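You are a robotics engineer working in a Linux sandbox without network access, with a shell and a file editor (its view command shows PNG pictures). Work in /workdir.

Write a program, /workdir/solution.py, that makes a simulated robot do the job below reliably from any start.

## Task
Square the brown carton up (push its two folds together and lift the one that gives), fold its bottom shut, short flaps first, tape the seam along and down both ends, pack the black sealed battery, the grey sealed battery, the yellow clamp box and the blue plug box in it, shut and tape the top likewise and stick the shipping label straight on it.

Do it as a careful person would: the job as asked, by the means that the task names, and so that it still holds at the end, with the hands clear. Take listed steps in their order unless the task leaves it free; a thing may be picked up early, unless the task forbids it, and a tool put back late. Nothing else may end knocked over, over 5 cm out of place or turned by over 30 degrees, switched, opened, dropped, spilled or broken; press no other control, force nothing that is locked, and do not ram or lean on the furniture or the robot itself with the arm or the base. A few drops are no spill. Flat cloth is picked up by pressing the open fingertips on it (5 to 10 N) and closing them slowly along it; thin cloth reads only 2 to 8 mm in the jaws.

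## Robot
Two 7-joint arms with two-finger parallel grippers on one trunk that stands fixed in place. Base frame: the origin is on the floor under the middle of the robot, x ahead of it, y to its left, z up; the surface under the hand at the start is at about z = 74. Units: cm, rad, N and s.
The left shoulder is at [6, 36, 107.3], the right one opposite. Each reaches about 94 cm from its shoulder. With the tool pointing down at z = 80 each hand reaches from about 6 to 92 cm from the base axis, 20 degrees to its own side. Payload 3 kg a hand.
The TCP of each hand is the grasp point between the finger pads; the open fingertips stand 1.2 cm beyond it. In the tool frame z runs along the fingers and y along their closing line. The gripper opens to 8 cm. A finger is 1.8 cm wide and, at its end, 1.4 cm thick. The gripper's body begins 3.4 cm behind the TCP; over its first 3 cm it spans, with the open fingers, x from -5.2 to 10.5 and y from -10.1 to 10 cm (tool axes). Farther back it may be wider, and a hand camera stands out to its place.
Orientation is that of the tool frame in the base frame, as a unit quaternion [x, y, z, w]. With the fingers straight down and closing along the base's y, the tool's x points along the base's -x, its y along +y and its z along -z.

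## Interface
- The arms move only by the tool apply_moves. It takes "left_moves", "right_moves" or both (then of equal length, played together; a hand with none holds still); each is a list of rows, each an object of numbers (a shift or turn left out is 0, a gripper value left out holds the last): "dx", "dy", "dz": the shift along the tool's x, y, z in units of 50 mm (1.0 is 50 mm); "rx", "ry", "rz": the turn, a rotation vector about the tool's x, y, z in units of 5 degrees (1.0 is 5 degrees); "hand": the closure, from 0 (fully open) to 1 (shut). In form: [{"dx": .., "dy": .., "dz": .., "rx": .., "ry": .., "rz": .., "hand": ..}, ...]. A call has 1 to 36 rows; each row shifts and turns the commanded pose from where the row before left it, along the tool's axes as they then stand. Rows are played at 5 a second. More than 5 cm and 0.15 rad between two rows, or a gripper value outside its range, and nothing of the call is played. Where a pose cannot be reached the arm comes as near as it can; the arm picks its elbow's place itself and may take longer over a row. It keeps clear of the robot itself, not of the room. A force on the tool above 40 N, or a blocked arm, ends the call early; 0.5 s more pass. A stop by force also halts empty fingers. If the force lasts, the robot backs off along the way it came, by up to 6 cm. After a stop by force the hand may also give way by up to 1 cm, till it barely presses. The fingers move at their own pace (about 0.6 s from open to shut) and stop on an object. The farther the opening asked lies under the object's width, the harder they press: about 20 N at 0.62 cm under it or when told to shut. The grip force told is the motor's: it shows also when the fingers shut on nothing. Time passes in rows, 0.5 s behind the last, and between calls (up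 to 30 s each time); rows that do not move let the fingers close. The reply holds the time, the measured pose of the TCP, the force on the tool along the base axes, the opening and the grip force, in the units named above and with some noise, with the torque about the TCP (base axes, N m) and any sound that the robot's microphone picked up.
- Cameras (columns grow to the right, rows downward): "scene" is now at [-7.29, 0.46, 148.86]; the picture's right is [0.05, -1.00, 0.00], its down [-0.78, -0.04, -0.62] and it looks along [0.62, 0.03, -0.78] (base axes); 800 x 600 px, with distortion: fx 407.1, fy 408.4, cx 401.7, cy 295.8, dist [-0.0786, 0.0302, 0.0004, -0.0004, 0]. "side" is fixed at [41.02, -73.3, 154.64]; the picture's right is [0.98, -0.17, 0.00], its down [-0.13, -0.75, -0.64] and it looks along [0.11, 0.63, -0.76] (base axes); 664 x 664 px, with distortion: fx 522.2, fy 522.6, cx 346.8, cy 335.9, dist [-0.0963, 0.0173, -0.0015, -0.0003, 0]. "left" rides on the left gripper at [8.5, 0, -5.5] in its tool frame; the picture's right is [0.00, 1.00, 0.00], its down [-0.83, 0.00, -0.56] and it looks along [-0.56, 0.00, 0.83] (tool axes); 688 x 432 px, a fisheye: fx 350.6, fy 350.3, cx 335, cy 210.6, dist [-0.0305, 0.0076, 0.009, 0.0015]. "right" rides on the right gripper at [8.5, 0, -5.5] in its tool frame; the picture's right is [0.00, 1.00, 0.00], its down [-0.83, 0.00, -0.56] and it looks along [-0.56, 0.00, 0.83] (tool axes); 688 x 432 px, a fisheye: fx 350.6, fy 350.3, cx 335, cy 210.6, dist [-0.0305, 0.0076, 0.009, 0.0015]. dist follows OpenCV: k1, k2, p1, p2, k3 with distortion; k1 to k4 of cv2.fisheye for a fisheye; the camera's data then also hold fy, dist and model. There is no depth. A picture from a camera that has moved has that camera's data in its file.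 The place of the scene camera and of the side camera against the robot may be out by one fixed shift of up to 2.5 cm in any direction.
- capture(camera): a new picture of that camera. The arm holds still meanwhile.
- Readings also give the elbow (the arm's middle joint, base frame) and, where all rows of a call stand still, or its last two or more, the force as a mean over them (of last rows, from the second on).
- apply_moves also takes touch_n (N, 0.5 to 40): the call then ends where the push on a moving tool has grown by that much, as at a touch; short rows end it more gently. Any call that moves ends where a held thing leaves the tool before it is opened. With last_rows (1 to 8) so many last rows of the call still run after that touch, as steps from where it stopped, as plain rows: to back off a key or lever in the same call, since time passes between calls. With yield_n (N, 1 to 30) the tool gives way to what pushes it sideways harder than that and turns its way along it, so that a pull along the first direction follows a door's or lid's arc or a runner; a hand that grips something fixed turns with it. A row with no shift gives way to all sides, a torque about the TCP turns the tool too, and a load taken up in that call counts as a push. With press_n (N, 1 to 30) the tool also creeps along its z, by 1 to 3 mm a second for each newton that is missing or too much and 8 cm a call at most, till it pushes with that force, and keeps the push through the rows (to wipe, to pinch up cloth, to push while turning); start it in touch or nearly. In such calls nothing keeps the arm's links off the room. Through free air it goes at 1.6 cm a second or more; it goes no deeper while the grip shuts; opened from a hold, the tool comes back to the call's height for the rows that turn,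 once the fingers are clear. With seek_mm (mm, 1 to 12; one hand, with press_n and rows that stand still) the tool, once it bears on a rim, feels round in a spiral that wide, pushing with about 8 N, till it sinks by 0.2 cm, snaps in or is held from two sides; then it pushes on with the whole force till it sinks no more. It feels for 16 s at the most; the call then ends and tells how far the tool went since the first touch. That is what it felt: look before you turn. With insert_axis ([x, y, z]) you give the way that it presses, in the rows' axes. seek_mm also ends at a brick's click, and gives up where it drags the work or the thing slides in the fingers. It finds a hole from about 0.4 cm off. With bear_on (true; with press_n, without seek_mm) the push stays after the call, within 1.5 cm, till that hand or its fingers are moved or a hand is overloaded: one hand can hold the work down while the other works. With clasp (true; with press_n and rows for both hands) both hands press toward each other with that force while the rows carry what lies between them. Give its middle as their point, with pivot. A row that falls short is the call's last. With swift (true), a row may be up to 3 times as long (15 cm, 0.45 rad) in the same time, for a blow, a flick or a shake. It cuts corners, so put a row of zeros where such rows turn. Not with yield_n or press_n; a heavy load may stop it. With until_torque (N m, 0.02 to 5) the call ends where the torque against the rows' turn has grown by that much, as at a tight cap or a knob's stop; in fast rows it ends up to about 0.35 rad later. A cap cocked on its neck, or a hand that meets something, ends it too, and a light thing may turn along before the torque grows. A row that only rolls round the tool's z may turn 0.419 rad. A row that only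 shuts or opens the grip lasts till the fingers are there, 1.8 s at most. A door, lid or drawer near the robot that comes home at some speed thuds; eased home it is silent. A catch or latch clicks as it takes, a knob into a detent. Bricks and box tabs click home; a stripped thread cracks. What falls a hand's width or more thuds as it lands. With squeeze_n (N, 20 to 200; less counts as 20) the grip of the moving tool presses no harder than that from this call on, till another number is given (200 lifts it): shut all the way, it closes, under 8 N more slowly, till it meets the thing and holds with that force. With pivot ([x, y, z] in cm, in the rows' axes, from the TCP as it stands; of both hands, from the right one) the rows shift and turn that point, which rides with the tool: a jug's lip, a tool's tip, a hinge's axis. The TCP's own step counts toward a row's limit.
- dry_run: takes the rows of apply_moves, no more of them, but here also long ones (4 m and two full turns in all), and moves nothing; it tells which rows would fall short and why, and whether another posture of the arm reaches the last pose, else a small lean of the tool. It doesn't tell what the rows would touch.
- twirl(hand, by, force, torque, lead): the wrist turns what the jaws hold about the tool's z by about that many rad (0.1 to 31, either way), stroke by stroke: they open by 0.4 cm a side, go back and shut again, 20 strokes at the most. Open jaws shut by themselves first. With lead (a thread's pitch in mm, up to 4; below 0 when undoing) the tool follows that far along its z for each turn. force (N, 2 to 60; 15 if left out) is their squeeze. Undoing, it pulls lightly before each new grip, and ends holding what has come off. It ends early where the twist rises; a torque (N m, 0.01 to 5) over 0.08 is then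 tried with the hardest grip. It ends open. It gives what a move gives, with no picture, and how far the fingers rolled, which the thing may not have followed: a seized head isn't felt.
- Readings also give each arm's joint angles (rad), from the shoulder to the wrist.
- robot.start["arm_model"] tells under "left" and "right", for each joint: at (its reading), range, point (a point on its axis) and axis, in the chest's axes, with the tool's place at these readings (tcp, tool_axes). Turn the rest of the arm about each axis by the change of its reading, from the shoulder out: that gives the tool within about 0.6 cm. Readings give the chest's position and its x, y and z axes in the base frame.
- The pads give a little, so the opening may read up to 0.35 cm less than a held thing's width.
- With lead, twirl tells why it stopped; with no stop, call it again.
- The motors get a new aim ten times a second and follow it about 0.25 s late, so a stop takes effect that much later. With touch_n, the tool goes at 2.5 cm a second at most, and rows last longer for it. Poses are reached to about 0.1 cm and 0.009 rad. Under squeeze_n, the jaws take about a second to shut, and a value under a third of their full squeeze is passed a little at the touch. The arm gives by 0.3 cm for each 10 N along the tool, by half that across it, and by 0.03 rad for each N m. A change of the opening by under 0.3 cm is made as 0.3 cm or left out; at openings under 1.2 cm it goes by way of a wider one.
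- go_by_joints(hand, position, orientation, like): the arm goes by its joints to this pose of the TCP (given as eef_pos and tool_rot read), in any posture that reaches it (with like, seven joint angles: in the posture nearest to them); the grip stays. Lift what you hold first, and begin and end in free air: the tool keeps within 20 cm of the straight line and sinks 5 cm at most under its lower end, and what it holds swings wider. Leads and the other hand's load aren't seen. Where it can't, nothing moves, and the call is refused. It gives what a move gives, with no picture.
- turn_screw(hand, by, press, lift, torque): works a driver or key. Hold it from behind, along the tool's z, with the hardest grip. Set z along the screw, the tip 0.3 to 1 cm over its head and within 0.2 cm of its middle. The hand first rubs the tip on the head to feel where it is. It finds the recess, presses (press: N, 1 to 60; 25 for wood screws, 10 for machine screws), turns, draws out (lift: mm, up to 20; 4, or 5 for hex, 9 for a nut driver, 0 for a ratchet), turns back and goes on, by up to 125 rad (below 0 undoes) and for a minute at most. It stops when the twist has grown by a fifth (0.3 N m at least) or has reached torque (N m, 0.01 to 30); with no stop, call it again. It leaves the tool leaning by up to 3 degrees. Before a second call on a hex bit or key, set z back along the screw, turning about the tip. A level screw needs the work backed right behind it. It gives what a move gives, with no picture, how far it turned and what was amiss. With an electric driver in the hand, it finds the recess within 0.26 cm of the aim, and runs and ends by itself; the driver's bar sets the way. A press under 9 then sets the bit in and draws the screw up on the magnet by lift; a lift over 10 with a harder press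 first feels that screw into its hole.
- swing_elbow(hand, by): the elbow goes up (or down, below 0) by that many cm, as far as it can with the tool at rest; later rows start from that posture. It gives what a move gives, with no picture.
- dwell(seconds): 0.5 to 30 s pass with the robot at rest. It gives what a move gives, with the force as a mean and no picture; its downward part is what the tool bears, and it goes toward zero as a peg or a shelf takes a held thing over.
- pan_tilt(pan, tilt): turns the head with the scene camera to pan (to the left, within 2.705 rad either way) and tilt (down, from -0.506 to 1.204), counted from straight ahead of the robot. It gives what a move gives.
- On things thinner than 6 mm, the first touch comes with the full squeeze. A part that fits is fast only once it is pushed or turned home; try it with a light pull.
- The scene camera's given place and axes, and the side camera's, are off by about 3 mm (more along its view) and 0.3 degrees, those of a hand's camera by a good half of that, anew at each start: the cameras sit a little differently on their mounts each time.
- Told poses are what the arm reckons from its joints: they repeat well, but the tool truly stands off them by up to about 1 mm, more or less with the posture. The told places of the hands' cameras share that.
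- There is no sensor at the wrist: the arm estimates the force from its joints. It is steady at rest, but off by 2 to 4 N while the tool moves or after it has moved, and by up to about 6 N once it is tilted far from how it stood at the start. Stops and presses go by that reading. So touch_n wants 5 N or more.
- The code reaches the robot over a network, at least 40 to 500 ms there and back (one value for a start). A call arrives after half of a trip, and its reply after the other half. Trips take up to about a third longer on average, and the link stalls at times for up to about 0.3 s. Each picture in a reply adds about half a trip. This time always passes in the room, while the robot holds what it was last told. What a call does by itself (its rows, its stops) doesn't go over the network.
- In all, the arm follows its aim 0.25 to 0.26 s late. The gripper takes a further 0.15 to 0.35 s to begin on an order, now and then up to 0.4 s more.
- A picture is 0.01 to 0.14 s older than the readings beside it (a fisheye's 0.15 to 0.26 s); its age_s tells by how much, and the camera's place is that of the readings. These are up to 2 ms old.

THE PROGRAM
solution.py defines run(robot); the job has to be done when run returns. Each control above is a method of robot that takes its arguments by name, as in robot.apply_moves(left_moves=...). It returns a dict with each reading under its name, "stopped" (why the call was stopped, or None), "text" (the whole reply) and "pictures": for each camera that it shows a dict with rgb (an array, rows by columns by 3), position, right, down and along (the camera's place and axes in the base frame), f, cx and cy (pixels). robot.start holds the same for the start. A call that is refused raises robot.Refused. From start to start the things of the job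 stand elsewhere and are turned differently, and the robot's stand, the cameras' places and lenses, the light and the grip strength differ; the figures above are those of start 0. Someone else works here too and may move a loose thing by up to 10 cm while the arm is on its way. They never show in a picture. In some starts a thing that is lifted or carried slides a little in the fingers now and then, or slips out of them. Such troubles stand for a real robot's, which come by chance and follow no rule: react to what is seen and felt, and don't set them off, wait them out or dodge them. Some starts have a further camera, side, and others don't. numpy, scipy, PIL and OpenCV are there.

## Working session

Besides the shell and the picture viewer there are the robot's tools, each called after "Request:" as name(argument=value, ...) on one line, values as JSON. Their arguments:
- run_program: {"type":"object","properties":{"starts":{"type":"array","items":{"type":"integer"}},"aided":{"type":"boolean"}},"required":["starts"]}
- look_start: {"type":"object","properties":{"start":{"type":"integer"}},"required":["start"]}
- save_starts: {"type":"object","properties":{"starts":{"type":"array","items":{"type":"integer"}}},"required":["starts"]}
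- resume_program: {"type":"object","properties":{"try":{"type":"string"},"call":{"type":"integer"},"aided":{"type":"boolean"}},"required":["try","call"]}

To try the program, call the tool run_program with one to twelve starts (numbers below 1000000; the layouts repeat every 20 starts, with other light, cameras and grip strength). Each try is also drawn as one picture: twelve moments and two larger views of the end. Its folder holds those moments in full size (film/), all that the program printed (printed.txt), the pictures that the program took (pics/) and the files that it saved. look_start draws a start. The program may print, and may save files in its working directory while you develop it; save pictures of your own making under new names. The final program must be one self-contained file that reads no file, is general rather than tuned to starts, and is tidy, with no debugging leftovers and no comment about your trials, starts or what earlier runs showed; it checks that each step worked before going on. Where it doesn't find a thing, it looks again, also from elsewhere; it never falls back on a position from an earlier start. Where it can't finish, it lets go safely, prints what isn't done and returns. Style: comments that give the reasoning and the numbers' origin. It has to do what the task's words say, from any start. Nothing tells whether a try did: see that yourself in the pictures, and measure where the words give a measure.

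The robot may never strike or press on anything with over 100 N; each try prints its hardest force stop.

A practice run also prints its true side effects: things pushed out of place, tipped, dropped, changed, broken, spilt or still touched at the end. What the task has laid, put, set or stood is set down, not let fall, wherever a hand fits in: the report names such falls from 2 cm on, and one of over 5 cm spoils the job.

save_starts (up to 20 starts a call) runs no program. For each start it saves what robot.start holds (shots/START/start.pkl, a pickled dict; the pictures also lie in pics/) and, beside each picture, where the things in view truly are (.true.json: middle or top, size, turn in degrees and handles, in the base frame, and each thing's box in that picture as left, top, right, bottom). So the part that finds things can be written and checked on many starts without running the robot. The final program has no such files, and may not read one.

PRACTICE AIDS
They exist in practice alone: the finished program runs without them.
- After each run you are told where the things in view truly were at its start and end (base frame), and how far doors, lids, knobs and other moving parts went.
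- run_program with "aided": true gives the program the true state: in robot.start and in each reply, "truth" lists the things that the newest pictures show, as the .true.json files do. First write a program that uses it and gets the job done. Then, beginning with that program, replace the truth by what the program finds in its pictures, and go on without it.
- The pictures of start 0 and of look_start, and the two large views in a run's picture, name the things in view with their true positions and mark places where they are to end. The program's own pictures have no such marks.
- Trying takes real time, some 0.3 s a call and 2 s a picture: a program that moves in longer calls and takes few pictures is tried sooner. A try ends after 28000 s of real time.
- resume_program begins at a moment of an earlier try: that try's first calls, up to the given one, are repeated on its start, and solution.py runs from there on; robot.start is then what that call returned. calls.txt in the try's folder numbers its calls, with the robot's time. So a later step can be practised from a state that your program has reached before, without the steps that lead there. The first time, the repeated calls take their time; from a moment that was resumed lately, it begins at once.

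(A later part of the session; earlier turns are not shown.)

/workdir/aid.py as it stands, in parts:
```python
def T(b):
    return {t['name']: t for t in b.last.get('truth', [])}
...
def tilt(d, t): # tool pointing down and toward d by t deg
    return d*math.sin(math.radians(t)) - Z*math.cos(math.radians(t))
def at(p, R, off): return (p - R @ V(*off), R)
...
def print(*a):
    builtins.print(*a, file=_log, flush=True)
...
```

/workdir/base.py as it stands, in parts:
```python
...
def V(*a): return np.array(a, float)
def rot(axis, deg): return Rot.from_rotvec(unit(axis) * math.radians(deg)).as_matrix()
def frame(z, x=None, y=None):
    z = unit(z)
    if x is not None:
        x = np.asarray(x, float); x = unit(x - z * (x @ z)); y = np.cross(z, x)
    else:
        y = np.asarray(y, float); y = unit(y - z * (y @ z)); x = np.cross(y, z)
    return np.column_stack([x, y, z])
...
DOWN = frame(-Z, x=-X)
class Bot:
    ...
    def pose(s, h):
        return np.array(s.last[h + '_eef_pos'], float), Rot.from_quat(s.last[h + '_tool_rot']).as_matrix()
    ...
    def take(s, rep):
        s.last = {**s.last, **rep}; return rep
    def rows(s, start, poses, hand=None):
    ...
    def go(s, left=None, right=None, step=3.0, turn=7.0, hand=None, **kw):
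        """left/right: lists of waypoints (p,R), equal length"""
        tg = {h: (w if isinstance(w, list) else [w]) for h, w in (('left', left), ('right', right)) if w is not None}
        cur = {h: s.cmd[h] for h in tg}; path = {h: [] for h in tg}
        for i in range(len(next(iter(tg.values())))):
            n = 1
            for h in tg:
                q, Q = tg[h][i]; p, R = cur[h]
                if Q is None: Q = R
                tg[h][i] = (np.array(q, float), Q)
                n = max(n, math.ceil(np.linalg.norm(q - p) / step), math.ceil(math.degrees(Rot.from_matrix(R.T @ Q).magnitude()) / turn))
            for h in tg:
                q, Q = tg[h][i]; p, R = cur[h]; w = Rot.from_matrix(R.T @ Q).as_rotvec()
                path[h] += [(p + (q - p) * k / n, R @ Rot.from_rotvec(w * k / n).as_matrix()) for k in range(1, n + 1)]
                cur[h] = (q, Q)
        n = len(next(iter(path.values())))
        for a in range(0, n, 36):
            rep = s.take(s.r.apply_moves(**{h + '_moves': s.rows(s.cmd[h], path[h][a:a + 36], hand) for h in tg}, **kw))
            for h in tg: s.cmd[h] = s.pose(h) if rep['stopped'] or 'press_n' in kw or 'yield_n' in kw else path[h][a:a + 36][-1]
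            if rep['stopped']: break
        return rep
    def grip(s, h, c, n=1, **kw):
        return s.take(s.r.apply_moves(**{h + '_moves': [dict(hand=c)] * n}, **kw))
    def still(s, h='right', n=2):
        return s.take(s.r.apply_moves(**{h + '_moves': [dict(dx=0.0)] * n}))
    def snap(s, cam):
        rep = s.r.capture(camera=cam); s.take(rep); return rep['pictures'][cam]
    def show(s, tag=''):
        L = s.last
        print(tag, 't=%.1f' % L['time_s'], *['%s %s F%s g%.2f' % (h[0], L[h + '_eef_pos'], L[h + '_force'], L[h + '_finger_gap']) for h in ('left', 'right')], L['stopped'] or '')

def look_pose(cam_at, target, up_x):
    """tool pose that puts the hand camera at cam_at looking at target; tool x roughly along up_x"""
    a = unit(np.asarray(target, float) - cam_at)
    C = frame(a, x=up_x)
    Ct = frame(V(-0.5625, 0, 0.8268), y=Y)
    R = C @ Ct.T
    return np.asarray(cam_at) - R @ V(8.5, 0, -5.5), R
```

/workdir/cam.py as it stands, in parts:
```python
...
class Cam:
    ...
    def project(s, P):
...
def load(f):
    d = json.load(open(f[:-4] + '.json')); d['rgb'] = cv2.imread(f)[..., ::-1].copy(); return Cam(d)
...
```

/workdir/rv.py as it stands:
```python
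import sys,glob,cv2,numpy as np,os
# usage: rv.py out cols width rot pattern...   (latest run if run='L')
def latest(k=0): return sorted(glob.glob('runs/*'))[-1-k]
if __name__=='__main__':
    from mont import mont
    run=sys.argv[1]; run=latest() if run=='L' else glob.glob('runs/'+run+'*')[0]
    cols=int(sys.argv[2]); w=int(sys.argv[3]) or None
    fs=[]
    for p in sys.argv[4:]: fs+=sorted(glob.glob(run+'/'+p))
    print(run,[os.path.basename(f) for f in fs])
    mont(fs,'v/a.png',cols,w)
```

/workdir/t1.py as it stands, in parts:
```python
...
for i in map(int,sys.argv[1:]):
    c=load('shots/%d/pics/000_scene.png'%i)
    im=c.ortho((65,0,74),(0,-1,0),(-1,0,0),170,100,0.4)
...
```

View /workdir/v/a.png

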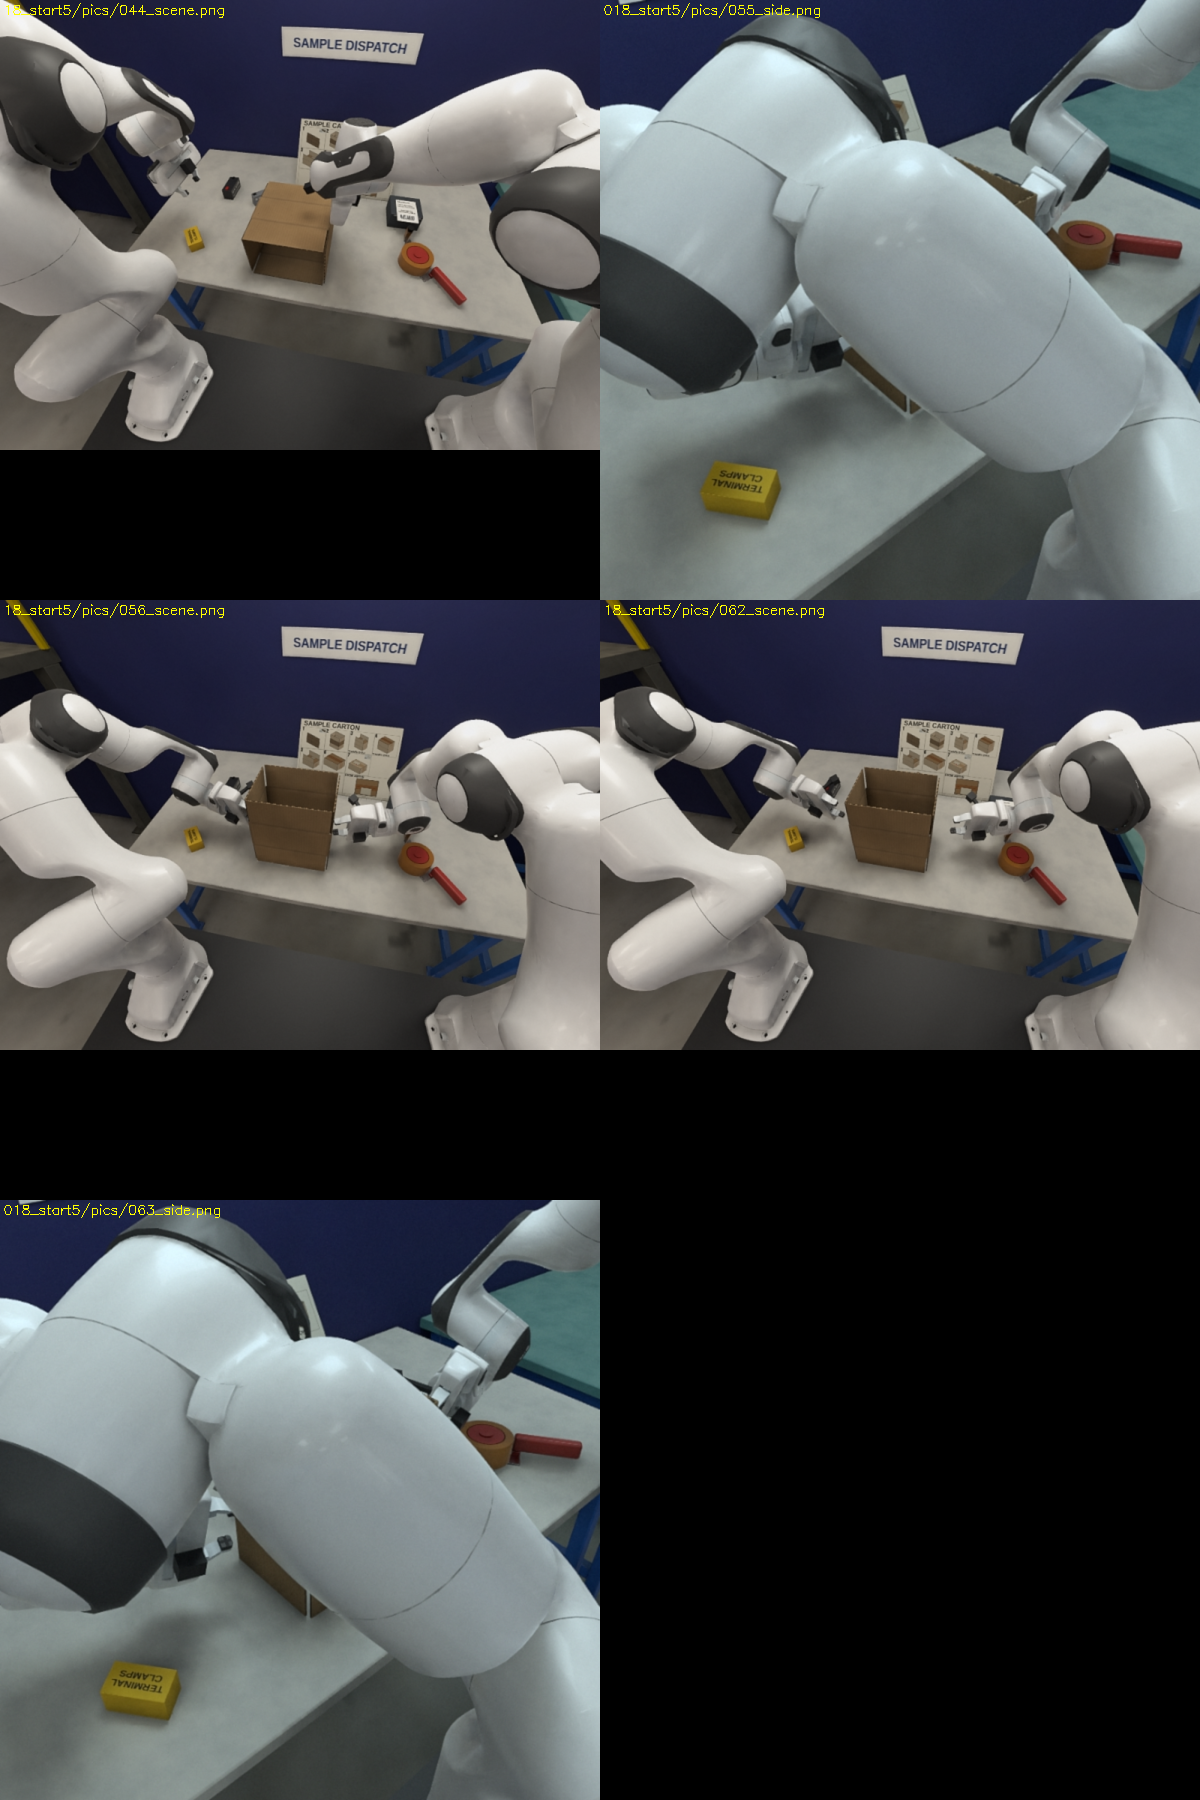

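```bash
cd /workdir && tail -2 runs/018_start5/calls.txt && cat >> aid.py <<'EOF'
def box(b):
    t=T(b)['brown carton inside']; return V(t['top'][0],t['top'][1],74), t['yaw']
def sb(b,tag='',cam=None):
    if cam:
        for c in cam.split(): b.snap(c)
    t=T(b); o=[]
    for n,v in t.items():
        if n=='brown carton inside': o.append('B%s y%d'%(v['top'],v['yaw']))
        elif n=='brown carton' and abs(v['tilt']-90)>1: o.append('TILT%d'%v['tilt'])
        elif n.endswith('flap') and abs(v['now'])>=1: o.append('%s=%d'%(''.join(w[:1] if w!='back' else 'k' for w in n.split()[2:4]),round(v['now'])))
        elif n.endswith('left wall') and abs(v['now']-90)>1: o.append('w=%d'%v['now'])
    L=b.last
    print(tag,' '.join(sorted(o)),'|',L['left_force'],L['right_force'],(L['stopped'] or '')[:90].replace('stopped in ','').replace('the force on the tool','F'))
EOF
cat > e9.py <<'EOF'
def run(robot):
    b = Bot(robot); b.snap('scene'); c,yaw=box(b); sb(b,'start')
    l,r=b.cmd['left'],b.cmd['right']
    b.go(left=[(l[0]+V(0,6,10),rot(Y,-60)@l[1]),(V(50,42,108),frame(tilt(-Y,30),x=-X))],right=[(r[0]+V(0,-6,10),rot(Y,-60)@r[1]),(V(50,-10,108),frame(tilt(Y,30),x=-X))],step=4.5,turn=8)
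    p=c-12.17*Y
    b.go(right=[(p+31*Z,DOWN),(p+25.5*Z,DOWN)],hand=.5,step=4.5,turn=8); b.grip('right',1,squeeze_n=20); sb(b,'pinch'); b.show()
    def Q(a,h): q=rot(Z,a); return (c+q@(p-c)+h*Z,q@DOWN)
    b.go(right=[Q(a,25.6) for a in range(15,91,15)],step=2.5,turn=5); sb(b,'yaw')
    b.grip('right',.6); b.go(right=Q(90,31)); sb(b,'free')
    c,yaw=box(b); H=18.3
    R=frame(tilt(-Y,15),x=-Y)
    for s in (1,-1):
        def F(a,r):
            a=math.radians(a); q=c+s*X*(12.17-r*math.sin(a)+.17*math.cos(a))+(H+r*math.cos(a)+.17*math.sin(a))*Z+1.1*Y
            e=-1 if a<math.pi/2+.01 else -1
            return at(q+s*X*1.3,R,(-.9,0,1.2))
        b.go(right=[(F(-15,8)[0]+3*Z,R),F(-12,7.8)],hand=1,step=4.5,turn=8)
        b.go(right=[F(a,r) for a,r in ((0,7.7),(15,7.5),(30,7.1),(45,6.8),(60,6.7),(75,6.7),(90,6.7))],step=1.2); sb(b,90)
        b.go(right=[F(a,r) for a,r in ((100,6.9),(110,7.1))],step=1); sb(b,110)
        b.go(right=[F(a,r) for a,r in ((120,7.3),)],step=1); sb(b,120)
        b.take(robot.dwell(seconds=8 if s==1 else 3)); sb(b,'held')
        b.go(right=[F(a,r) for a,r in ((105,7),(90,6.7),(70,7),(50,9),(30,12))],step=1.5); sb(b,'up','scene')
EOF
cat base.py camlib.py aid.py e9.py > solution.py
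```

```text
46 95.8 s capture
47 96.0 s capture
```

Request:
resume_program(try="018_start5", call=45, aided=true)

```text
start 5: the program ran to its end; ended at 147 s after 21 calls; force stops 1, the hardest at 40 N; side effects: none; picture: runs/019_start5/film.png
truly, at the start (base frame, cm): brown carton middle [49.0, 13.3, 74.2], turned -86.0 degrees; black sealed battery middle [53.5, 33.4, 76.9], turned 175.0 degrees; brown carton inside top [44.5, 13.0, 82.8], turned -86.0 degrees; grey sealed battery middle [73.4, 32.6, 76.9], turned -49.0 degrees; yellow clamp box middle [46.4, 51.3, 76.0], turned 40.0 degrees; blue plug box middle [70.5, 16.9, 76.2], turned -33.0 degrees; shipping label middle [70.5, -25.0, 81.5], turned -90.0 degrees; brown carton back top flap middle [59.5, -3.0, 75.2], turned to 0.0 degrees (shut 90.0, open 0.0); brown carton back wall middle [50.1, -3.6, 75.2], turned to 178.0 degrees (shut 90.0, open 0.0); brown carton front top flap middle [58.3, 13.9, 74.2], turned to 0.0 degrees (shut 90.0, open 0.0); brown carton left top flap middle [57.7, 17.4, 74.9], turned to 0.0 degrees (shut 90.0, open 0.0); brown carton back bottom flap middle [40.7, -4.2, 75.2], turned to 0.0 degrees (shut 90.0, open 0.0); brown carton left wall middle [48.8, 16.8, 74.9], turned to 2.0 degrees (shut 90.0, open 0.0); label feeder middle [73.1, -25.0, 77.7], turned -90.0 degrees; carton leaflet middle [92.9, 0.0, 87.3], turned -90.0 degrees; brown carton front bottom flap middle [39.6, 12.7, 74.2], turned to 0.0 degrees (shut 90.0, open 0.0)
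truly, at the end (base frame, cm): brown carton middle [48.1, 7.0, 87.6], turned -4.0 degrees; black sealed battery middle [76.0, 48.1, 76.9], turned 180.0 degrees; brown carton inside top [48.8, 15.7, 92.1], turned -4.0 degrees; grey sealed battery middle [73.4, 32.6, 76.9], turned -49.0 degrees; yellow clamp box middle [46.4, 51.3, 76.0], turned 40.0 degrees; blue plug box middle [70.5, 16.9, 76.2], turned -33.0 degrees; shipping label middle [70.5, -25.0, 81.5], turned -90.0 degrees; brown carton left bottom flap middle [40.0, 16.3, 95.4], turned to 45.3 degrees (shut 90.0, open 0.0); brown carton front bottom flap middle [48.2, 7.1, 97.0], turned to 0.9 degrees (shut 90.0, open 0.0); brown carton back bottom flap middle [50.1, 24.3, 97.0], turned to 0.0 degrees (shut 90.0, open 0.0); brown carton right bottom flap middle [59.2, 15.0, 96.1], turned to 28.0 degrees (shut 90.0, open 0.0); brown carton left wall middle [37.0, 16.6, 87.6], turned to 87.9 degrees (shut 90.0, open 0.0); brown carton back wall middle [50.1, 24.3, 87.6], turned to 92.1 degrees (shut 90.0, open 0.0); brown carton right wall middle [61.3, 14.8, 87.6], turned to 87.9 degrees (shut 90.0, open 0.0); brown carton left top flap middle [37.0, 16.6, 78.7], turned to 0.0 degrees (shut 90.0, open 0.0); brown carton front top flap middle [48.2, 7.2, 78.3], turned to 1.6 degrees (shut 90.0, open 0.0)
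truly, parts that move: brown carton back top flap turns from 90 (shut) to 0 (open) degrees: 0 at the start, 0 to 4.6 on the way, 4.4 at the end; brown carton back wall turns from 90 (shut) to 0 (open) degrees: 178 at the start, 86.7 to 178 on the way, 92.1 at the end; brown carton front top flap turns from 90 (shut) to 0 (open) degrees: 0 at the start, -2.6 to 1.6 on the way, 1.6 at the end; brown carton left top flap turns from 90 (shut) to 0 (open) degrees: 0 at the start, 0 to 0.2 on the way, 0 at the end; brown carton back bottom flap turns from 90 (shut) to 0 (open) degrees: 0 at the start, 0 to 0 on the way, 0 at the end; brown carton left wall turns from 90 (shut) to 0 (open) degrees: 2 at the start, 2 to 93.3 on the way, 87.9 at the end; brown carton front bottom flap turns from 90 (shut) to 0 (open) degrees: 0 at the start, -1.5 to 3.4 on the way, 0.9 at the end; brown carton right wall turns from 90 (shut) to 0 (open) degrees: 93 at the start, 87.2 to 93.3 on the way, 87.9 at the end
```

```bash
cd /workdir && cat runs/019_*/log.txt | cut -c1-250; cat > cv.py <<'EOF'
import sys,glob,cv2,json,numpy as np,os
from cam import *
# crop pictures round a base-frame point: cv.py run cols size halfpx x,y,z patterns
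run=sys.argv[1]; run=sorted(glob.glob('runs/*'))[-1] if run=='L' else sorted(glob.glob('runs/'+run+'*'))[0]
cols,size,half=int(sys.argv[2]),int(sys.argv[3]),float(sys.argv[4]); P=np.array([float(a) for a in sys.argv[5].split(',')])
fs=[]
for p in sys.argv[6:]: fs+=sorted(glob.glob(run+'/'+p))
ims=[]
for f in fs:
    im=cv2.imread(f); j=f[:-4]+'.json'
    if not os.path.exists(j): j=run+'/pics/000_'+('side' if 'side' in f else 'scene')+'.json'
    d=json.load(open(j)); c=Cam(d); uv=c.project(P); h=half*d['f']/np.linalg.norm(P-c.p); s=size/(2*h)
    im=cv2.warpAffine(im,np.array([[s,0,size/2-s*uv[0]],[0,s,size/2-s*uv[1]]]),(size,size),flags=cv2.INTER_CUBIC)
    cv2.putText(im,os.path.basename(f),(3,14),0,.45,(0,255,255),1); ims.append(im)
while len(ims)%cols: ims.append(ims[0]*0)
cv2.imwrite('v/a.png',np.vstack([np.hstack(ims[i:i+cols]) for i in range(0,len(ims),cols)])); print(run,len(fs))
EOF
python3 cv.py L 3 360 26 52,14,90 'pics/0[1-9]*_scene.png'
```

```text
start B[51.4, 14.0, 92.1] y-90 | [-0.4, 0.8, -0.8] [-0.2, -0.8, 0.2] 
pinch B[51.4, 14.0, 92.1] y-90 | [-1.4, -0.2, 0.6] [-1.0, 0.3, -0.6] 
 t=105.6 l [49.98, 42.07, 108.01] F[-1.4, -0.2, 0.6] g7.20 r [51.43, 1.86, 99.52] F[-1.0, 0.3, -0.6] g0.31 
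yaw B[52.0, 14.6, 92.1] y-3 | [-0.1, 1.6, 0.2] [-0.2, -0.3, -0.6] 
free B[52.0, 14.6, 92.1] y-3 w=93 | [-0.5, 1.2, 0.3] [-0.7, -0.9, -0.9] 
90 B[52.0, 14.7, 92.1] y-3 w=93 | [0.6, 0.8, 0.2] [-0.6, -0.6, 1.9] 
110 B[53.1, 15.2, 92.7] y-3 kt=4 rb=10 w=93 | [0.3, 0.4, 0.0] [-1.3, -1.8, 24.8] 
120 B[57.0, 14.6, 94.7] y1 fb=-1 ft=-3 kt=5 lb=-14 rb=51 | [0.5, 0.7, -0.7] [-2.8, -2.2, 15.6] 
held B[57.1, 14.6, 94.7] y1 fb=-1 ft=-3 kt=5 lb=-14 rb=51 | [0.6, 0.6, -0.7] [-3.4, -2.1, 15.6] 
up B[52.8, 14.3, 92.1] y-1 fb=-1 lb=-1 rb=28 w=88 | [0.6, 0.9, -1.0] [-0.7, -0.1, -0.5] 
90 B[47.0, 15.6, 94.3] y-4 fb=-2 ft=-1 lb=72 rb=28 w=87 | [0.1, -0.8, -0.4] [-0.3, -0.5, 2.3] 
110 B[47.1, 15.9, 94.2] y-4 fb=3 kt=4 lb=80 rb=28 w=88 | [-0.1, -0.7, -0.3] [4.2, -2.2, 24.7] 
120 B[47.6, 16.6, 92.1] y-5 fb=1 lb=75 rb=28 w=87 | [-1.1, -0.5, -0.8] [-1.0, 0.9, 1.1] row 2 (right hand): F passed its limit at 40 N (the reading
held B[47.2, 16.6, 92.1] y-5 fb=1 lb=74 rb=28 w=87 | [-1.1, -0.4, -0.3] [-0.2, 0.0, 0.7] 
up B[48.8, 15.7, 92.1] y-4 ft=2 lb=45 rb=28 w=87 | [-1.4, 0.4, 0.9] [1.0, -0.2, -0.7] 
runs/019_start5 3
```

View /workdir/v/a.png

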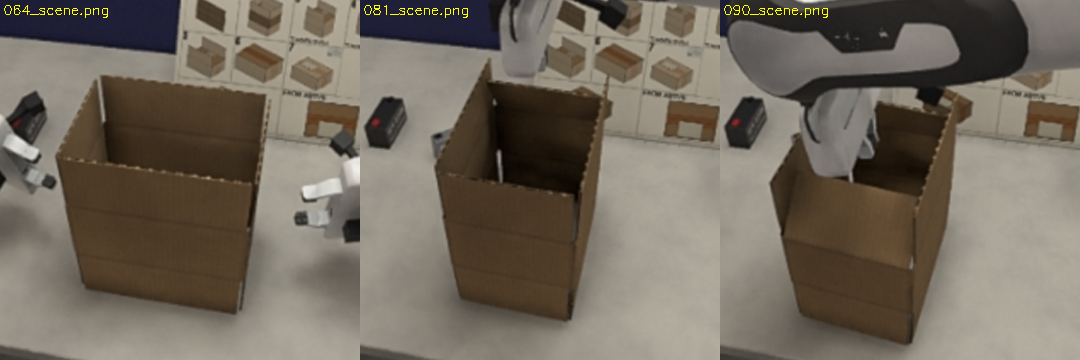

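```bash
cd /workdir && cat runs/019_start5/calls.txt | tail -22 | tr '\n' ';'; ls runs/019_start5/film; python3 rv.py L 4 400 'film/0[4-9]*' 'film/1*'
```

```text
45 95.6 s dwell;46 95.8 s capture;47 101.1 s apply_moves;48 103.0 s apply_moves;49 105.6 s apply_moves;50 110.2 s apply_moves;51 111.4 s apply_moves;52 112.5 s apply_moves;53 113.5 s apply_moves;54 116.9 s apply_moves;55 118.4 s apply_moves;56 119.4 s apply_moves;57 128.0 s dwell;58 131.2 s apply_moves;59 131.4 s capture;60 133.6 s apply_moves;61 137.1 s apply_moves;62 138.5 s apply_moves;63 139.9 s apply_moves;64 143.5 s dwell;65 147.1 s apply_moves;66 147.2 s capture;00_67s.png
01_73s.png
02_86s.png
03_92s.png
04_96s.png
05_101s.png
06_117s.png
07_128s.png
08_131s.png
09_138s.png
10_147s.png
11_147s.png
runs/019_start5 ['04_96s.png', '05_101s.png', '06_117s.png', '07_128s.png', '08_131s.png', '09_138s.png', '10_147s.png', '11_147s.png']
```

View /workdir/v/a.png

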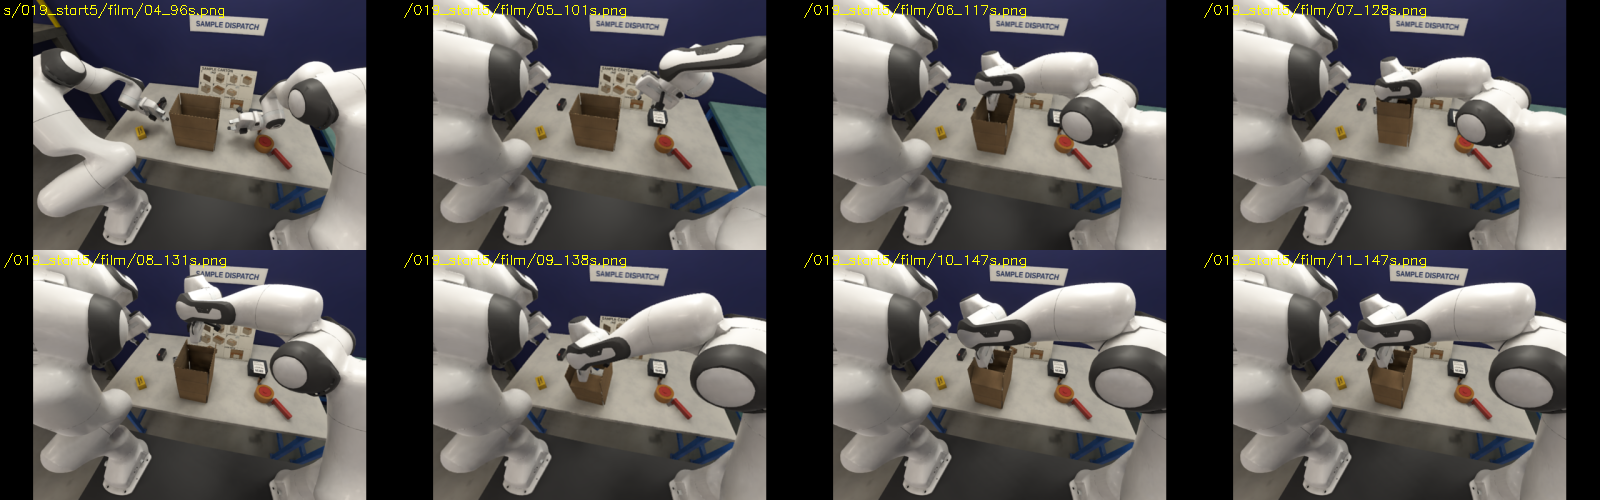

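```bash
cd /workdir && cat > e9.py <<'EOF'
def run(robot):
    b = Bot(robot); b.snap('scene'); c,yaw=box(b); sb(b,'start'); H=18.3
    b.go(left=look_pose(V(58,42,112),V(60,14,96),Z),step=4.5,turn=8)
    R=frame(tilt(-Y,15),x=-Y)
    for s in (1,):
        def F(a,r):
            a=math.radians(a); q=c+s*X*(12.17-r*math.sin(a)+.17*math.cos(a))+(H+r*math.cos(a)+.17*math.sin(a))*Z+1.1*Y
            return at(q+s*X*1.3,R,(-.9,0,1.2))
        b.grip('right',1)
        b.go(right=[(F(-15,8)[0]+3*Z,R),F(-12,7.8)],step=2,turn=8); b.show(); b.snap('left')
        for a,r in ((0,7.7),(15,7.5),(30,7.1),(45,6.8),(60,6.7),(75,6.7),(90,6.7)):
            b.go(right=F(a,r),step=1.2); sb(b,a,'left' if a%30==0 else None); print(b.last['right_eef_pos'])
EOF
cat base.py camlib.py aid.py e9.py > solution.py
```

```text
(no output)
```

Request:
resume_program(try="019_start5", call=52, aided=true)

```text
start 5: the program ran to its end; ended at 128 s after 16 calls; force stops 0; side effects: pk carton right bottom is still touched; picture: runs/020_start5/film.png
truly, at the start (base frame, cm): brown carton middle [49.0, 13.3, 74.2], turned -86.0 degrees; black sealed battery middle [53.5, 33.4, 76.9], turned 175.0 degrees; brown carton inside top [44.5, 13.0, 82.8], turned -86.0 degrees; grey sealed battery middle [73.4, 32.6, 76.9], turned -49.0 degrees; yellow clamp box middle [46.4, 51.3, 76.0], turned 40.0 degrees; blue plug box middle [70.5, 16.9, 76.2], turned -33.0 degrees; shipping label middle [70.5, -25.0, 81.5], turned -90.0 degrees; brown carton back top flap middle [59.5, -3.0, 75.2], turned to 0.0 degrees (shut 90.0, open 0.0); brown carton back wall middle [50.1, -3.6, 75.2], turned to 178.0 degrees (shut 90.0, open 0.0); brown carton front top flap middle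 [58.3, 13.9, 74.2], turned to 0.0 degrees (shut 90.0, open 0.0); brown carton left top flap middle [57.7, 17.4, 74.9], turned to 0.0 degrees (shut 90.0, open 0.0); brown carton back bottom flap middle [40.7, -4.2, 75.2], turned to 0.0 degrees (shut 90.0, open 0.0); brown carton left wall middle [48.8, 16.8, 74.9], turned to 2.0 degrees (shut 90.0, open 0.0); label feeder middle [73.1, -25.0, 77.7], turned -90.0 degrees; carton leaflet middle [92.9, 0.0, 87.3], turned -90.0 degrees; brown carton front bottom flap middle [39.6, 12.7, 74.2], turned to 0.0 degrees (shut 90.0, open 0.0)
truly, at the end (base frame, cm): brown carton middle [51.4, 6.0, 87.6], turned -3.0 degrees; black sealed battery middle [76.0, 48.1, 76.9], turned 180.0 degrees; brown carton inside top [51.9, 14.7, 92.1], turned -3.0 degrees; grey sealed battery middle [73.4, 32.6, 76.9], turned -49.0 degrees; yellow clamp box middle [46.4, 51.3, 76.0], turned 40.0 degrees; blue plug box middle [70.5, 16.9, 76.2], turned -33.0 degrees; shipping label middle [70.5, -25.0, 81.5], turned -90.0 degrees; brown carton right bottom flap middle [63.6, 14.0, 96.6], turned to 0.1 degrees (shut 90.0, open 0.0); brown carton back bottom flap middle [51.5, 23.4, 97.0], turned to 0.0 degrees (shut 90.0, open 0.0); brown carton front bottom flap middle [51.4, 6.0, 97.0], turned to 0.0 degrees (shut 90.0, open 0.0); brown carton right wall middle [63.6, 14.0, 87.6], turned to 93.3 degrees (shut 90.0, open 0.0); brown carton back wall middle [51.5, 23.4, 87.6], turned to 86.7 degrees (shut 90.0, open 0.0); brown carton left bottom flap middle [39.3, 15.4, 96.6], turned to 0.0 degrees (shut 90.0, open 0.0); brown carton left wall middle [39.3, 15.4, 87.6], turned to 93.3 degrees (shut 90.0, open 0.0); brown carton right top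 flap middle [63.6, 14.0, 78.7], turned to -0.0 degrees (shut 90.0, open 0.0); brown carton back top flap middle [51.5, 23.4, 78.3], turned to 0.2 degrees (shut 90.0, open 0.0)
truly, parts that move: brown carton back top flap turns from 90 (shut) to 0 (open) degrees: 0 at the start, 0 to 0.2 on the way, 0.2 at the end; brown carton back wall turns from 90 (shut) to 0 (open) degrees: 178 at the start, 86.7 to 178 on the way, 86.7 at the end; brown carton front top flap turns from 90 (shut) to 0 (open) degrees: 0 at the start, 0 to 0.2 on the way, 0.2 at the end; brown carton left top flap turns from 90 (shut) to 0 (open) degrees: 0 at the start, 0 to 0.2 on the way, 0.2 at the end; brown carton back bottom flap turns from 90 (shut) to 0 (open) degrees: 0 at the start, 0 to 0 on the way, 0 at the end; brown carton left wall turns from 90 (shut) to 0 (open) degrees: 2 at the start, 2 to 93.3 on the way, 93.3 at the end; brown carton front bottom flap turns from 90 (shut) to 0 (open) degrees: 0 at the start, 0 to 0 on the way, 0 at the end; brown carton right wall turns from 90 (shut) to 0 (open) degrees: 90.1 at the start, 90.1 to 93.3 on the way, 93.3 at the end
```

```bash
cd /workdir && cat runs/020_*/log.txt | cut -c1-250; python3 cv.py L 5 300 16 60,14,97 'pics/0[1-9]*_left.png' 'pics/1*_left.png'
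```

```text
start B[52.0, 14.6, 92.1] y-3 w=93 | [-0.5, 1.2, 0.3] [-0.7, -0.9, -0.9] 
 t=119.3 l [58.42, 35.91, 103.95] F[1.2, 1.4, -0.5] g7.20 r [64.7, 14.26, 104.82] F[-0.6, -1.1, -0.8] g0.00 
0 B[52.0, 14.6, 92.1] y-3 w=93 | [1.8, 0.9, 0.3] [-1.6, 0.7, -0.4] 
[63.0, 14.21, 104.86]
15 B[52.0, 14.6, 92.1] y-3 w=93 | [2.3, 1.4, -0.1] [-1.0, -0.6, -0.9] 
[61.17, 14.28, 104.49]
30 B[52.0, 14.6, 92.1] y-3 w=93 | [2.2, 1.7, -0.5] [-1.4, 0.1, -1.2] 
[59.47, 14.53, 103.41]
45 B[52.0, 14.6, 92.1] y-3 w=93 | [2.2, 1.8, -0.6] [-0.7, 0.4, -0.7] 
[58.2, 14.72, 102.13]
60 B[52.0, 14.6, 92.1] y-3 w=93 | [2.2, 1.7, -0.4] [-0.8, 0.3, 0.0] 
[57.25, 14.98, 100.77]
75 B[52.0, 14.6, 92.1] y-3 w=93 | [2.2, 1.9, 0.0] [0.0, 0.1, -0.3] 
[56.51, 15.29, 99.16]
90 B[51.9, 14.7, 92.1] y-3 w=93 | [2.1, 2.0, -0.1] [-0.6, -0.4, 2.7] 
[56.21, 15.62, 97.57]
runs/020_start5 5
```

View /workdir/v/a.png

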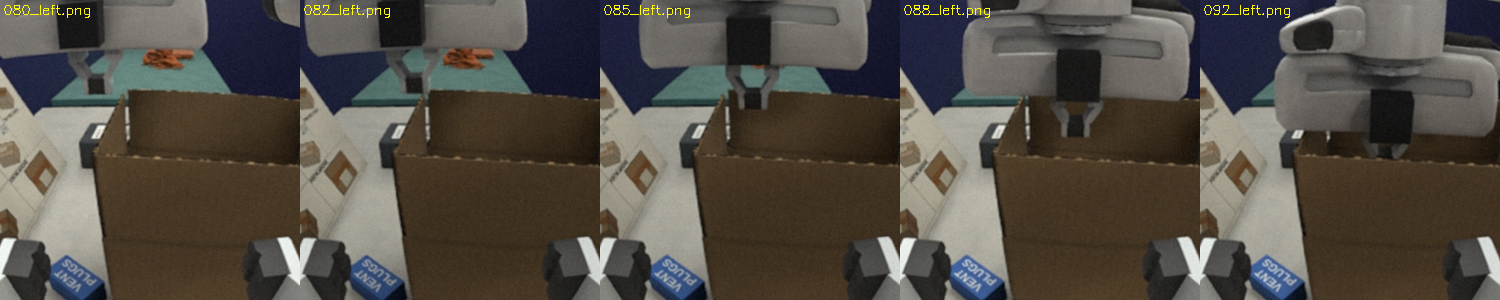

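```bash
cd /workdir && cat > e9.py <<'EOF'
def run(robot):
    b = Bot(robot); b.snap('scene'); c,yaw=box(b); sb(b,'start'); H=18.3
    R=frame(tilt(-Y,15),x=-Y); s=1
    def F(a,r):
        a=math.radians(a); q=c+s*X*(12.17-r*math.sin(a)+.17*math.cos(a))+(H+r*math.cos(a)+.17*math.sin(a))*Z+1.1*Y
        return at(q+s*X*1.3,R,(-.9,0,1.2))
    print(b.cmd['right'],F(-12,7.8))
    r=b.go(right=[(F(-15,8)[0]+3*Z,R),F(-12,7.8)],step=2,turn=8); print(r['text']); print(list(r))
    r=b.still(n=5); b.show()
    print(robot.dry_run(right_moves=b.rows(b.pose('right'),[F(-12,7.8)])))
EOF
cat base.py camlib.py aid.py e9.py > solution.py
```

```text
(no output)
```

Request:
resume_program(try="019_start5", call=52, aided=true)

```text
start 5: the program ran to its end; ended at 115 s after 4 calls; force stops 0; side effects: none; picture: runs/021_start5/film.png
truly, at the start (base frame, cm): brown carton middle [49.0, 13.3, 74.2], turned -86.0 degrees; black sealed battery middle [53.5, 33.4, 76.9], turned 175.0 degrees; brown carton inside top [44.5, 13.0, 82.8], turned -86.0 degrees; grey sealed battery middle [73.4, 32.6, 76.9], turned -49.0 degrees; yellow clamp box middle [46.4, 51.3, 76.0], turned 40.0 degrees; blue plug box middle [70.5, 16.9, 76.2], turned -33.0 degrees; shipping label middle [70.5, -25.0, 81.5], turned -90.0 degrees; brown carton back top flap middle [59.5, -3.0, 75.2], turned to 0.0 degrees (shut 90.0, open 0.0); brown carton back wall middle [50.1, -3.6, 75.2], turned to 178.0 degrees (shut 90.0, open 0.0); brown carton front top flap middle [58.3, 13.9, 74.2], turned to 0.0 degrees (shut 90.0, open 0.0); brown carton left top flap middle [57.7, 17.4, 74.9], turned to 0.0 degrees (shut 90.0, open 0.0); brown carton back bottom flap middle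 [40.7, -4.2, 75.2], turned to 0.0 degrees (shut 90.0, open 0.0); brown carton left wall middle [48.8, 16.8, 74.9], turned to 2.0 degrees (shut 90.0, open 0.0); label feeder middle [73.1, -25.0, 77.7], turned -90.0 degrees; carton leaflet middle [92.9, 0.0, 87.3], turned -90.0 degrees; brown carton front bottom flap middle [39.6, 12.7, 74.2], turned to 0.0 degrees (shut 90.0, open 0.0)
truly, at the end (base frame, cm): brown carton middle [51.4, 6.0, 87.6], turned -3.0 degrees; black sealed battery middle [76.0, 48.1, 76.9], turned 180.0 degrees; brown carton inside top [52.0, 14.6, 92.1], turned -3.0 degrees; grey sealed battery middle [73.4, 32.6, 76.9], turned -49.0 degrees; yellow clamp box middle [46.4, 51.3, 76.0], turned 40.0 degrees; blue plug box middle [70.5, 16.9, 76.2], turned -33.0 degrees; shipping label middle [70.5, -25.0, 81.5], turned -90.0 degrees; brown carton right bottom flap middle [63.6, 13.9, 96.6], turned to -0.0 degrees (shut 90.0, open 0.0); brown carton right wall middle [63.6, 14.0, 87.6], turned to 93.3 degrees (shut 90.0, open 0.0); brown carton front bottom flap middle [51.4, 6.0, 97.0], turned to 0.0 degrees (shut 90.0, open 0.0); brown carton back bottom flap middle [51.5, 23.3, 97.0], turned to 0.0 degrees (shut 90.0, open 0.0); brown carton back wall middle [51.5, 23.3, 87.6], turned to 86.7 degrees (shut 90.0, open 0.0); brown carton right top flap middle [63.6, 13.9, 78.7], turned to -0.0 degrees (shut 90.0, open 0.0); brown carton left bottom flap middle [39.3, 15.4, 96.6], turned to 0.0 degrees (shut 90.0, open 0.0); brown carton left wall middle [39.3, 15.4, 87.6], turned to 93.3 degrees (shut 90.0, open 0.0); brown carton front top flap middle [51.4, 6.0, 78.3], turned to 0.2 degrees (shut 90.0, open 0.0)
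truly, parts that move: brown carton back top flap turns from 90 (shut) to 0 (open) degrees: 0 at the start, 0 to 0 on the way, 0 at the end; brown carton back wall turns from 90 (shut) to 0 (open) degrees: 178 at the start, 86.7 to 178 on the way, 86.7 at the end; brown carton front top flap turns from 90 (shut) to 0 (open) degrees: 0 at the start, 0 to 0.2 on the way, 0.2 at the end; brown carton left top flap turns from 90 (shut) to 0 (open) degrees: 0 at the start, 0 to 0 on the way, 0 at the end; brown carton back bottom flap turns from 90 (shut) to 0 (open) degrees: 0 at the start, 0 to 0 on the way, 0 at the end; brown carton left wall turns from 90 (shut) to 0 (open) degrees: 2 at the start, 2 to 93.3 on the way, 93.3 at the end; brown carton front bottom flap turns from 90 (shut) to 0 (open) degrees: 0 at the start, 0 to 0 on the way, 0 at the end; brown carton right bottom flap turns from 90 (shut) to 0 (open) degrees: -0 at the start, -0 to -0 on the way, -0 at the end
```

```bash
cd /workdir && cat runs/021_*/log.txt | cut -c1-900 | grep -v ^left_
```

```text
start B[52.0, 14.6, 92.1] y-3 w=93 | [-0.5, 1.2, 0.3] [-0.7, -0.9, -0.9] 
(array([ 63.61,  13.99, 104.98]), array([[-1.00030109e-06, -9.99999000e-01,  1.41442574e-03],
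       [-9.99999000e-01, -1.00030109e-06, -1.41442574e-03],
       [ 1.41442574e-03, -1.41442574e-03, -9.99997999e-01]])) (array([ 67.25799628,  15.14124961, 101.28625443]), array([[ 0.        , -1.        , -0.        ],
       [-0.96592583,  0.        , -0.25881905],
       [ 0.25881905,  0.        , -0.96592583]]))
time_s: 113.7
right_eef_pos: [64.71, 14.35, 104.81]
right_tool_rot: [0.707, -0.706, 0.028, 0.025]
right_force: [-1.6, 0.2, -0.8]
right_wrist_torque: [0.22, -0.39, -0.08]
right_finger_gap: 3.23
right_finger_force: 0.2
right_joint angles: [0.728, 1.054, -0.009, 0.466, -0.051, 1.667, -0.853]
right_elbow: [29.59, -15.07, 115.71]
right hand out of reach, approached as far as the arm can: row 1 (row 1: the arm is stretched; short by 0.3 cm and 0.017 rad)
right joints allow a turn about the tool's z of: [2.967, -2.793]
chest position: [0.01, 0.03, 107.3]
chest axes: [[1.0, 0.0, 0.0], [0.0, 1.0, -0.0001], [0.0, 0.0001, 1.0]]
head pan, tilt: [0.194, 0.815]
['stopped', 'text', 'time_s', 'left_eef_pos', 'left_tool_rot', 'left_force', 'left_wrist_torque', 'left_finger_gap', 'left_finger_force', 'left_joint angles', 'left_elbow', 'right_eef_pos', 'right_tool_rot', 'right_force', 'right_wrist_torque', 'right_finger_gap', 'right_finger_force', 'right_joint angles', 'right_elbow', 'right hand out of reach, approached as far as the arm can', "right joints allow a turn about the tool's z of", 'chest position', 'chest axes', 'head pan, tilt', 'truth', 'pictures']
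 t=115.3 l [49.96, 42.07, 108.02] F[0.0, 0.3, 0.0] g7.20 r [64.68, 14.26, 104.79] F[-1.4, -0.4, -0.6] g3.23 
{'stopped': None, 'text': 'right hand would fall short: row 1 (row 1: the arm is stretched; short by 4.4 cm and 0.175 rad; no clear posture reaches the last pose from here; it does with the tool turned by [0.367, -0.367, 0.087] rad about the base axes)', 'right hand would fall short': 'row 1 (row 1: the arm is stretched; short by 4.4 cm and 0.175 rad; no clear posture reaches the last pose from here; it does with the tool turned by [0.367, -0.367, 0.087] rad about the base axes)', 'truth': [{'name': 'brown carton', 'centre': [51.4, 6.0, 87.6], 'size': [24.0, 10.1, 0.4], 'yaw': -3.0, 'tilt': 90, 'foot_top_z': [82.6, 92.7]}, {'name': 'black sealed battery', 'centre': [76.0, 48.1, 76.9], 'size': [9.7, 4.3, 5.8], 'yaw': 180.0, 'tilt': 0, 'foot_top_z': [74.0, 79.8]}, {'name': 'brown carton inside', 'top': [52.0, 14.6, 92.1], 'size': [22.8, 15.8], 'yaw': -3.0}, {'name': 'grey sealed battery', 
```

```bash
cd /workdir && python3 - <<'EOF'
s=open('base.py').read()
s=s.replace("""            for h in tg: s.cmd[h] = s.pose(h) if rep['stopped'] or 'press_n'""","""            short = [k + ': ' + str(rep[k]) for k in rep if 'out of reach' in k or 'short' in k]
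            if short: print('SHORT', short); rep['stopped'] = s.last['stopped'] = rep['stopped'] or 'short'
            for h in tg: s.cmd[h] = s.pose(h) if rep['stopped'] or 'press_n'""")
open('base.py','w').write(s)
EOF
cat > e9.py <<'EOF'
def run(robot):
    b = Bot(robot); b.snap('scene'); c,yaw=box(b); sb(b,'start')
    p=b.cmd['right'][0]*V(1,1,0)+74*Z; c2=V(50,4,74)
    def Q(a,h): q=rot(Z,a); return (c+(c2-c)*min(1,a/90)+q@(p-c)+h*Z,q@DOWN)
    b.go(right=[Q(a,25.6) for a in list(range(15,91,15))+[96,90]],step=2.5,turn=5); sb(b,'yaw')
    b.grip('right',.6); b.go(right=Q(90,31)); sb(b,'free')
    c,yaw=box(b); H=18.3
    R=frame(tilt(-Y,15),x=-Y); b.grip('right',1)
    for s in (1,-1):
        def F(a,r):
            a=math.radians(a); q=c+s*X*(12.17-r*math.sin(a)+.17*math.cos(a))+(H+r*math.cos(a)+.17*math.sin(a))*Z+1.1*Y
            return at(q+s*X*1.3,R,(-.9,0,1.2))
        b.go(right=[(F(-15,8)[0]+3*Z,R),F(-12,7.8)],step=3,turn=8)
        b.go(right=[F(a,r) for a,r in ((0,7.7),(15,7.5),(30,7.1),(45,6.8))],step=1.2); sb(b,45)
        b.go(right=[F(a,r) for a,r in ((60,6.8),(75,7),(90,7.3))],step=1.2); sb(b,90)
        b.go(right=[F(a,r) for a,r in ((100,7.7),(110,8.1))],step=1); sb(b,110)
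        b.go(right=[F(a,r) for a,r in ((120,8.6),)],step=1); sb(b,120)
        b.take(robot.dwell(seconds=8 if s==1 else 3)); sb(b,'held')
        b.go(right=[F(a,r) for a,r in ((105,7.9),(90,7.3),(70,7),(50,9),(30,12))],step=1.5); sb(b,'up','scene')
        c,yaw=box(b)
EOF
cat base.py camlib.py aid.py e9.py > solution.py
```

```text
(no output)
```

Request:
resume_program(try="019_start5", call=49, aided=true)

```text
start 5: the program crashed; ended at 106 s after 1 calls; force stops 0; side effects: pk carton right bottom is still touched; picture: runs/022_start5/film.png
truly, at the start (base frame, cm): brown carton middle [49.0, 13.3, 74.2], turned -86.0 degrees; black sealed battery middle [53.5, 33.4, 76.9], turned 175.0 degrees; brown carton inside top [44.5, 13.0, 82.8], turned -86.0 degrees; grey sealed battery middle [73.4, 32.6, 76.9], turned -49.0 degrees; yellow clamp box middle [46.4, 51.3, 76.0], turned 40.0 degrees; blue plug box middle [70.5, 16.9, 76.2], turned -33.0 degrees; shipping label middle [70.5, -25.0, 81.5], turned -90.0 degrees; brown carton back top flap middle [59.5, -3.0, 75.2], turned to 0.0 degrees (shut 90.0, open 0.0); brown carton back wall middle [50.1, -3.6, 75.2], turned to 178.0 degrees (shut 90.0, open 0.0); brown carton front top flap middle [58.3, 13.9, 74.2], turned to 0.0 degrees (shut 90.0, open 0.0); brown carton left top flap middle [57.7, 17.4, 74.9], turned to 0.0 degrees (shut 90.0, open 0.0); brown carton back bottom flap middle [40.7, -4.2, 75.2], turned to 0.0 degrees (shut 90.0, open 0.0); brown carton left wall middle [48.8, 16.8, 74.9], turned to 2.0 degrees (shut 90.0, open 0.0); label feeder middle [73.1, -25.0, 77.7], turned -90.0 degrees; carton leaflet middle [92.9, 0.0, 87.3], turned -90.0 degrees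; brown carton front bottom flap middle [39.6, 12.7, 74.2], turned to 0.0 degrees (shut 90.0, open 0.0)
truly, at the end (base frame, cm): brown carton middle [42.7, 14.1, 87.6], turned -90.0 degrees; black sealed battery middle [76.0, 48.1, 76.9], turned 180.0 degrees; brown carton inside top [51.4, 14.0, 92.1], turned -90.0 degrees; yellow clamp box middle [46.4, 51.3, 76.0], turned 40.0 degrees; blue plug box middle [70.5, 16.9, 76.2], turned -33.0 degrees; shipping label middle [70.5, -25.0, 81.5], turned -90.0 degrees; brown carton right bottom flap middle [51.4, 1.9, 96.6], turned to -0.1 degrees (shut 90.0, open 0.0); brown carton right wall middle [51.4, 1.9, 87.6], turned to 90.1 degrees (shut 90.0, open 0.0); brown carton back bottom flap middle [60.1, 14.0, 97.0], turned to 0.0 degrees (shut 90.0, open 0.0); brown carton front bottom flap middle [42.7, 14.1, 97.0], turned to 0.0 degrees (shut 90.0, open 0.0); brown carton back wall middle [60.1, 14.0, 87.6], turned to 89.9 degrees (shut 90.0, open 0.0); brown carton left bottom flap middle [51.5, 26.2, 96.6], turned to 0.0 degrees (shut 90.0, open 0.0); brown carton right top flap middle [51.4, 1.9, 78.7], turned to -0.0 degrees (shut 90.0, open 0.0); brown carton left wall middle [51.5, 26.2, 87.6], turned to 90.1 degrees (shut 90.0, open 0.0); brown carton front top flap middle [42.7, 14.1, 78.3], turned to 0.2 degrees (shut 90.0, open 0.0); brown carton back top flap middle [60.1, 14.0, 78.3], turned to -0.0 degrees (shut 90.0, open 0.0)
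truly, parts that move: brown carton back top flap turns from 90 (shut) to 0 (open) degrees: 0 at the start, 0 to 0 on the way, -0 at the end; brown carton back wall turns from 90 (shut) to 0 (open) degrees: 178 at the start, 89.9 to 178 on the way, 89.9 at the end; brown carton front top flap turns from 90 (shut) to 0 (open) degrees: 0 at the start, 0 to 0.2 on the way, 0.2 at the end; brown carton left top flap turns from 90 (shut) to 0 (open) degrees: 0 at the start, 0 to 0.2 on the way, 0.2 at the end; brown carton back bottom flap turns from 90 (shut) to 0 (open) degrees: 0 at the start, 0 to 0 on the way, 0 at the end; brown carton left wall turns from 90 (shut) to 0 (open) degrees: 2 at the start, 2 to 90.1 on the way, 90.1 at the end; brown carton front bottom flap turns from 90 (shut) to 0 (open) degrees: 0 at the start, 0 to 0 on the way, 0 at the end; brown carton right wall turns from 90 (shut) to 0 (open) degrees: 90.1 at the start, 90.1 to 90.1 on the way, 90.1 at the end
Traceback (most recent call last):
  File "solution.py", line 161, in run
    b = Bot(robot); b.snap('scene'); c,yaw=box(b); sb(b,'start')
                                           ~~~^^^
  File "solution.py", line 148, in box
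    t=T(b)['brown carton inside']; return V(t['top'][0],t['top'][1],74), t['yaw']
      ~~~~^^^^^^^^^^^^^^^^^^^^^^^
KeyError: 'brown carton inside'
```

```bash
cd /workdir && cat runs/022_*/log.txt | cut -c1-250; python3 cv.py L 3 300 24 50,4,90 'pics/*[1-9]*_scene.png'
```

```text
runs/022_start5 1
```

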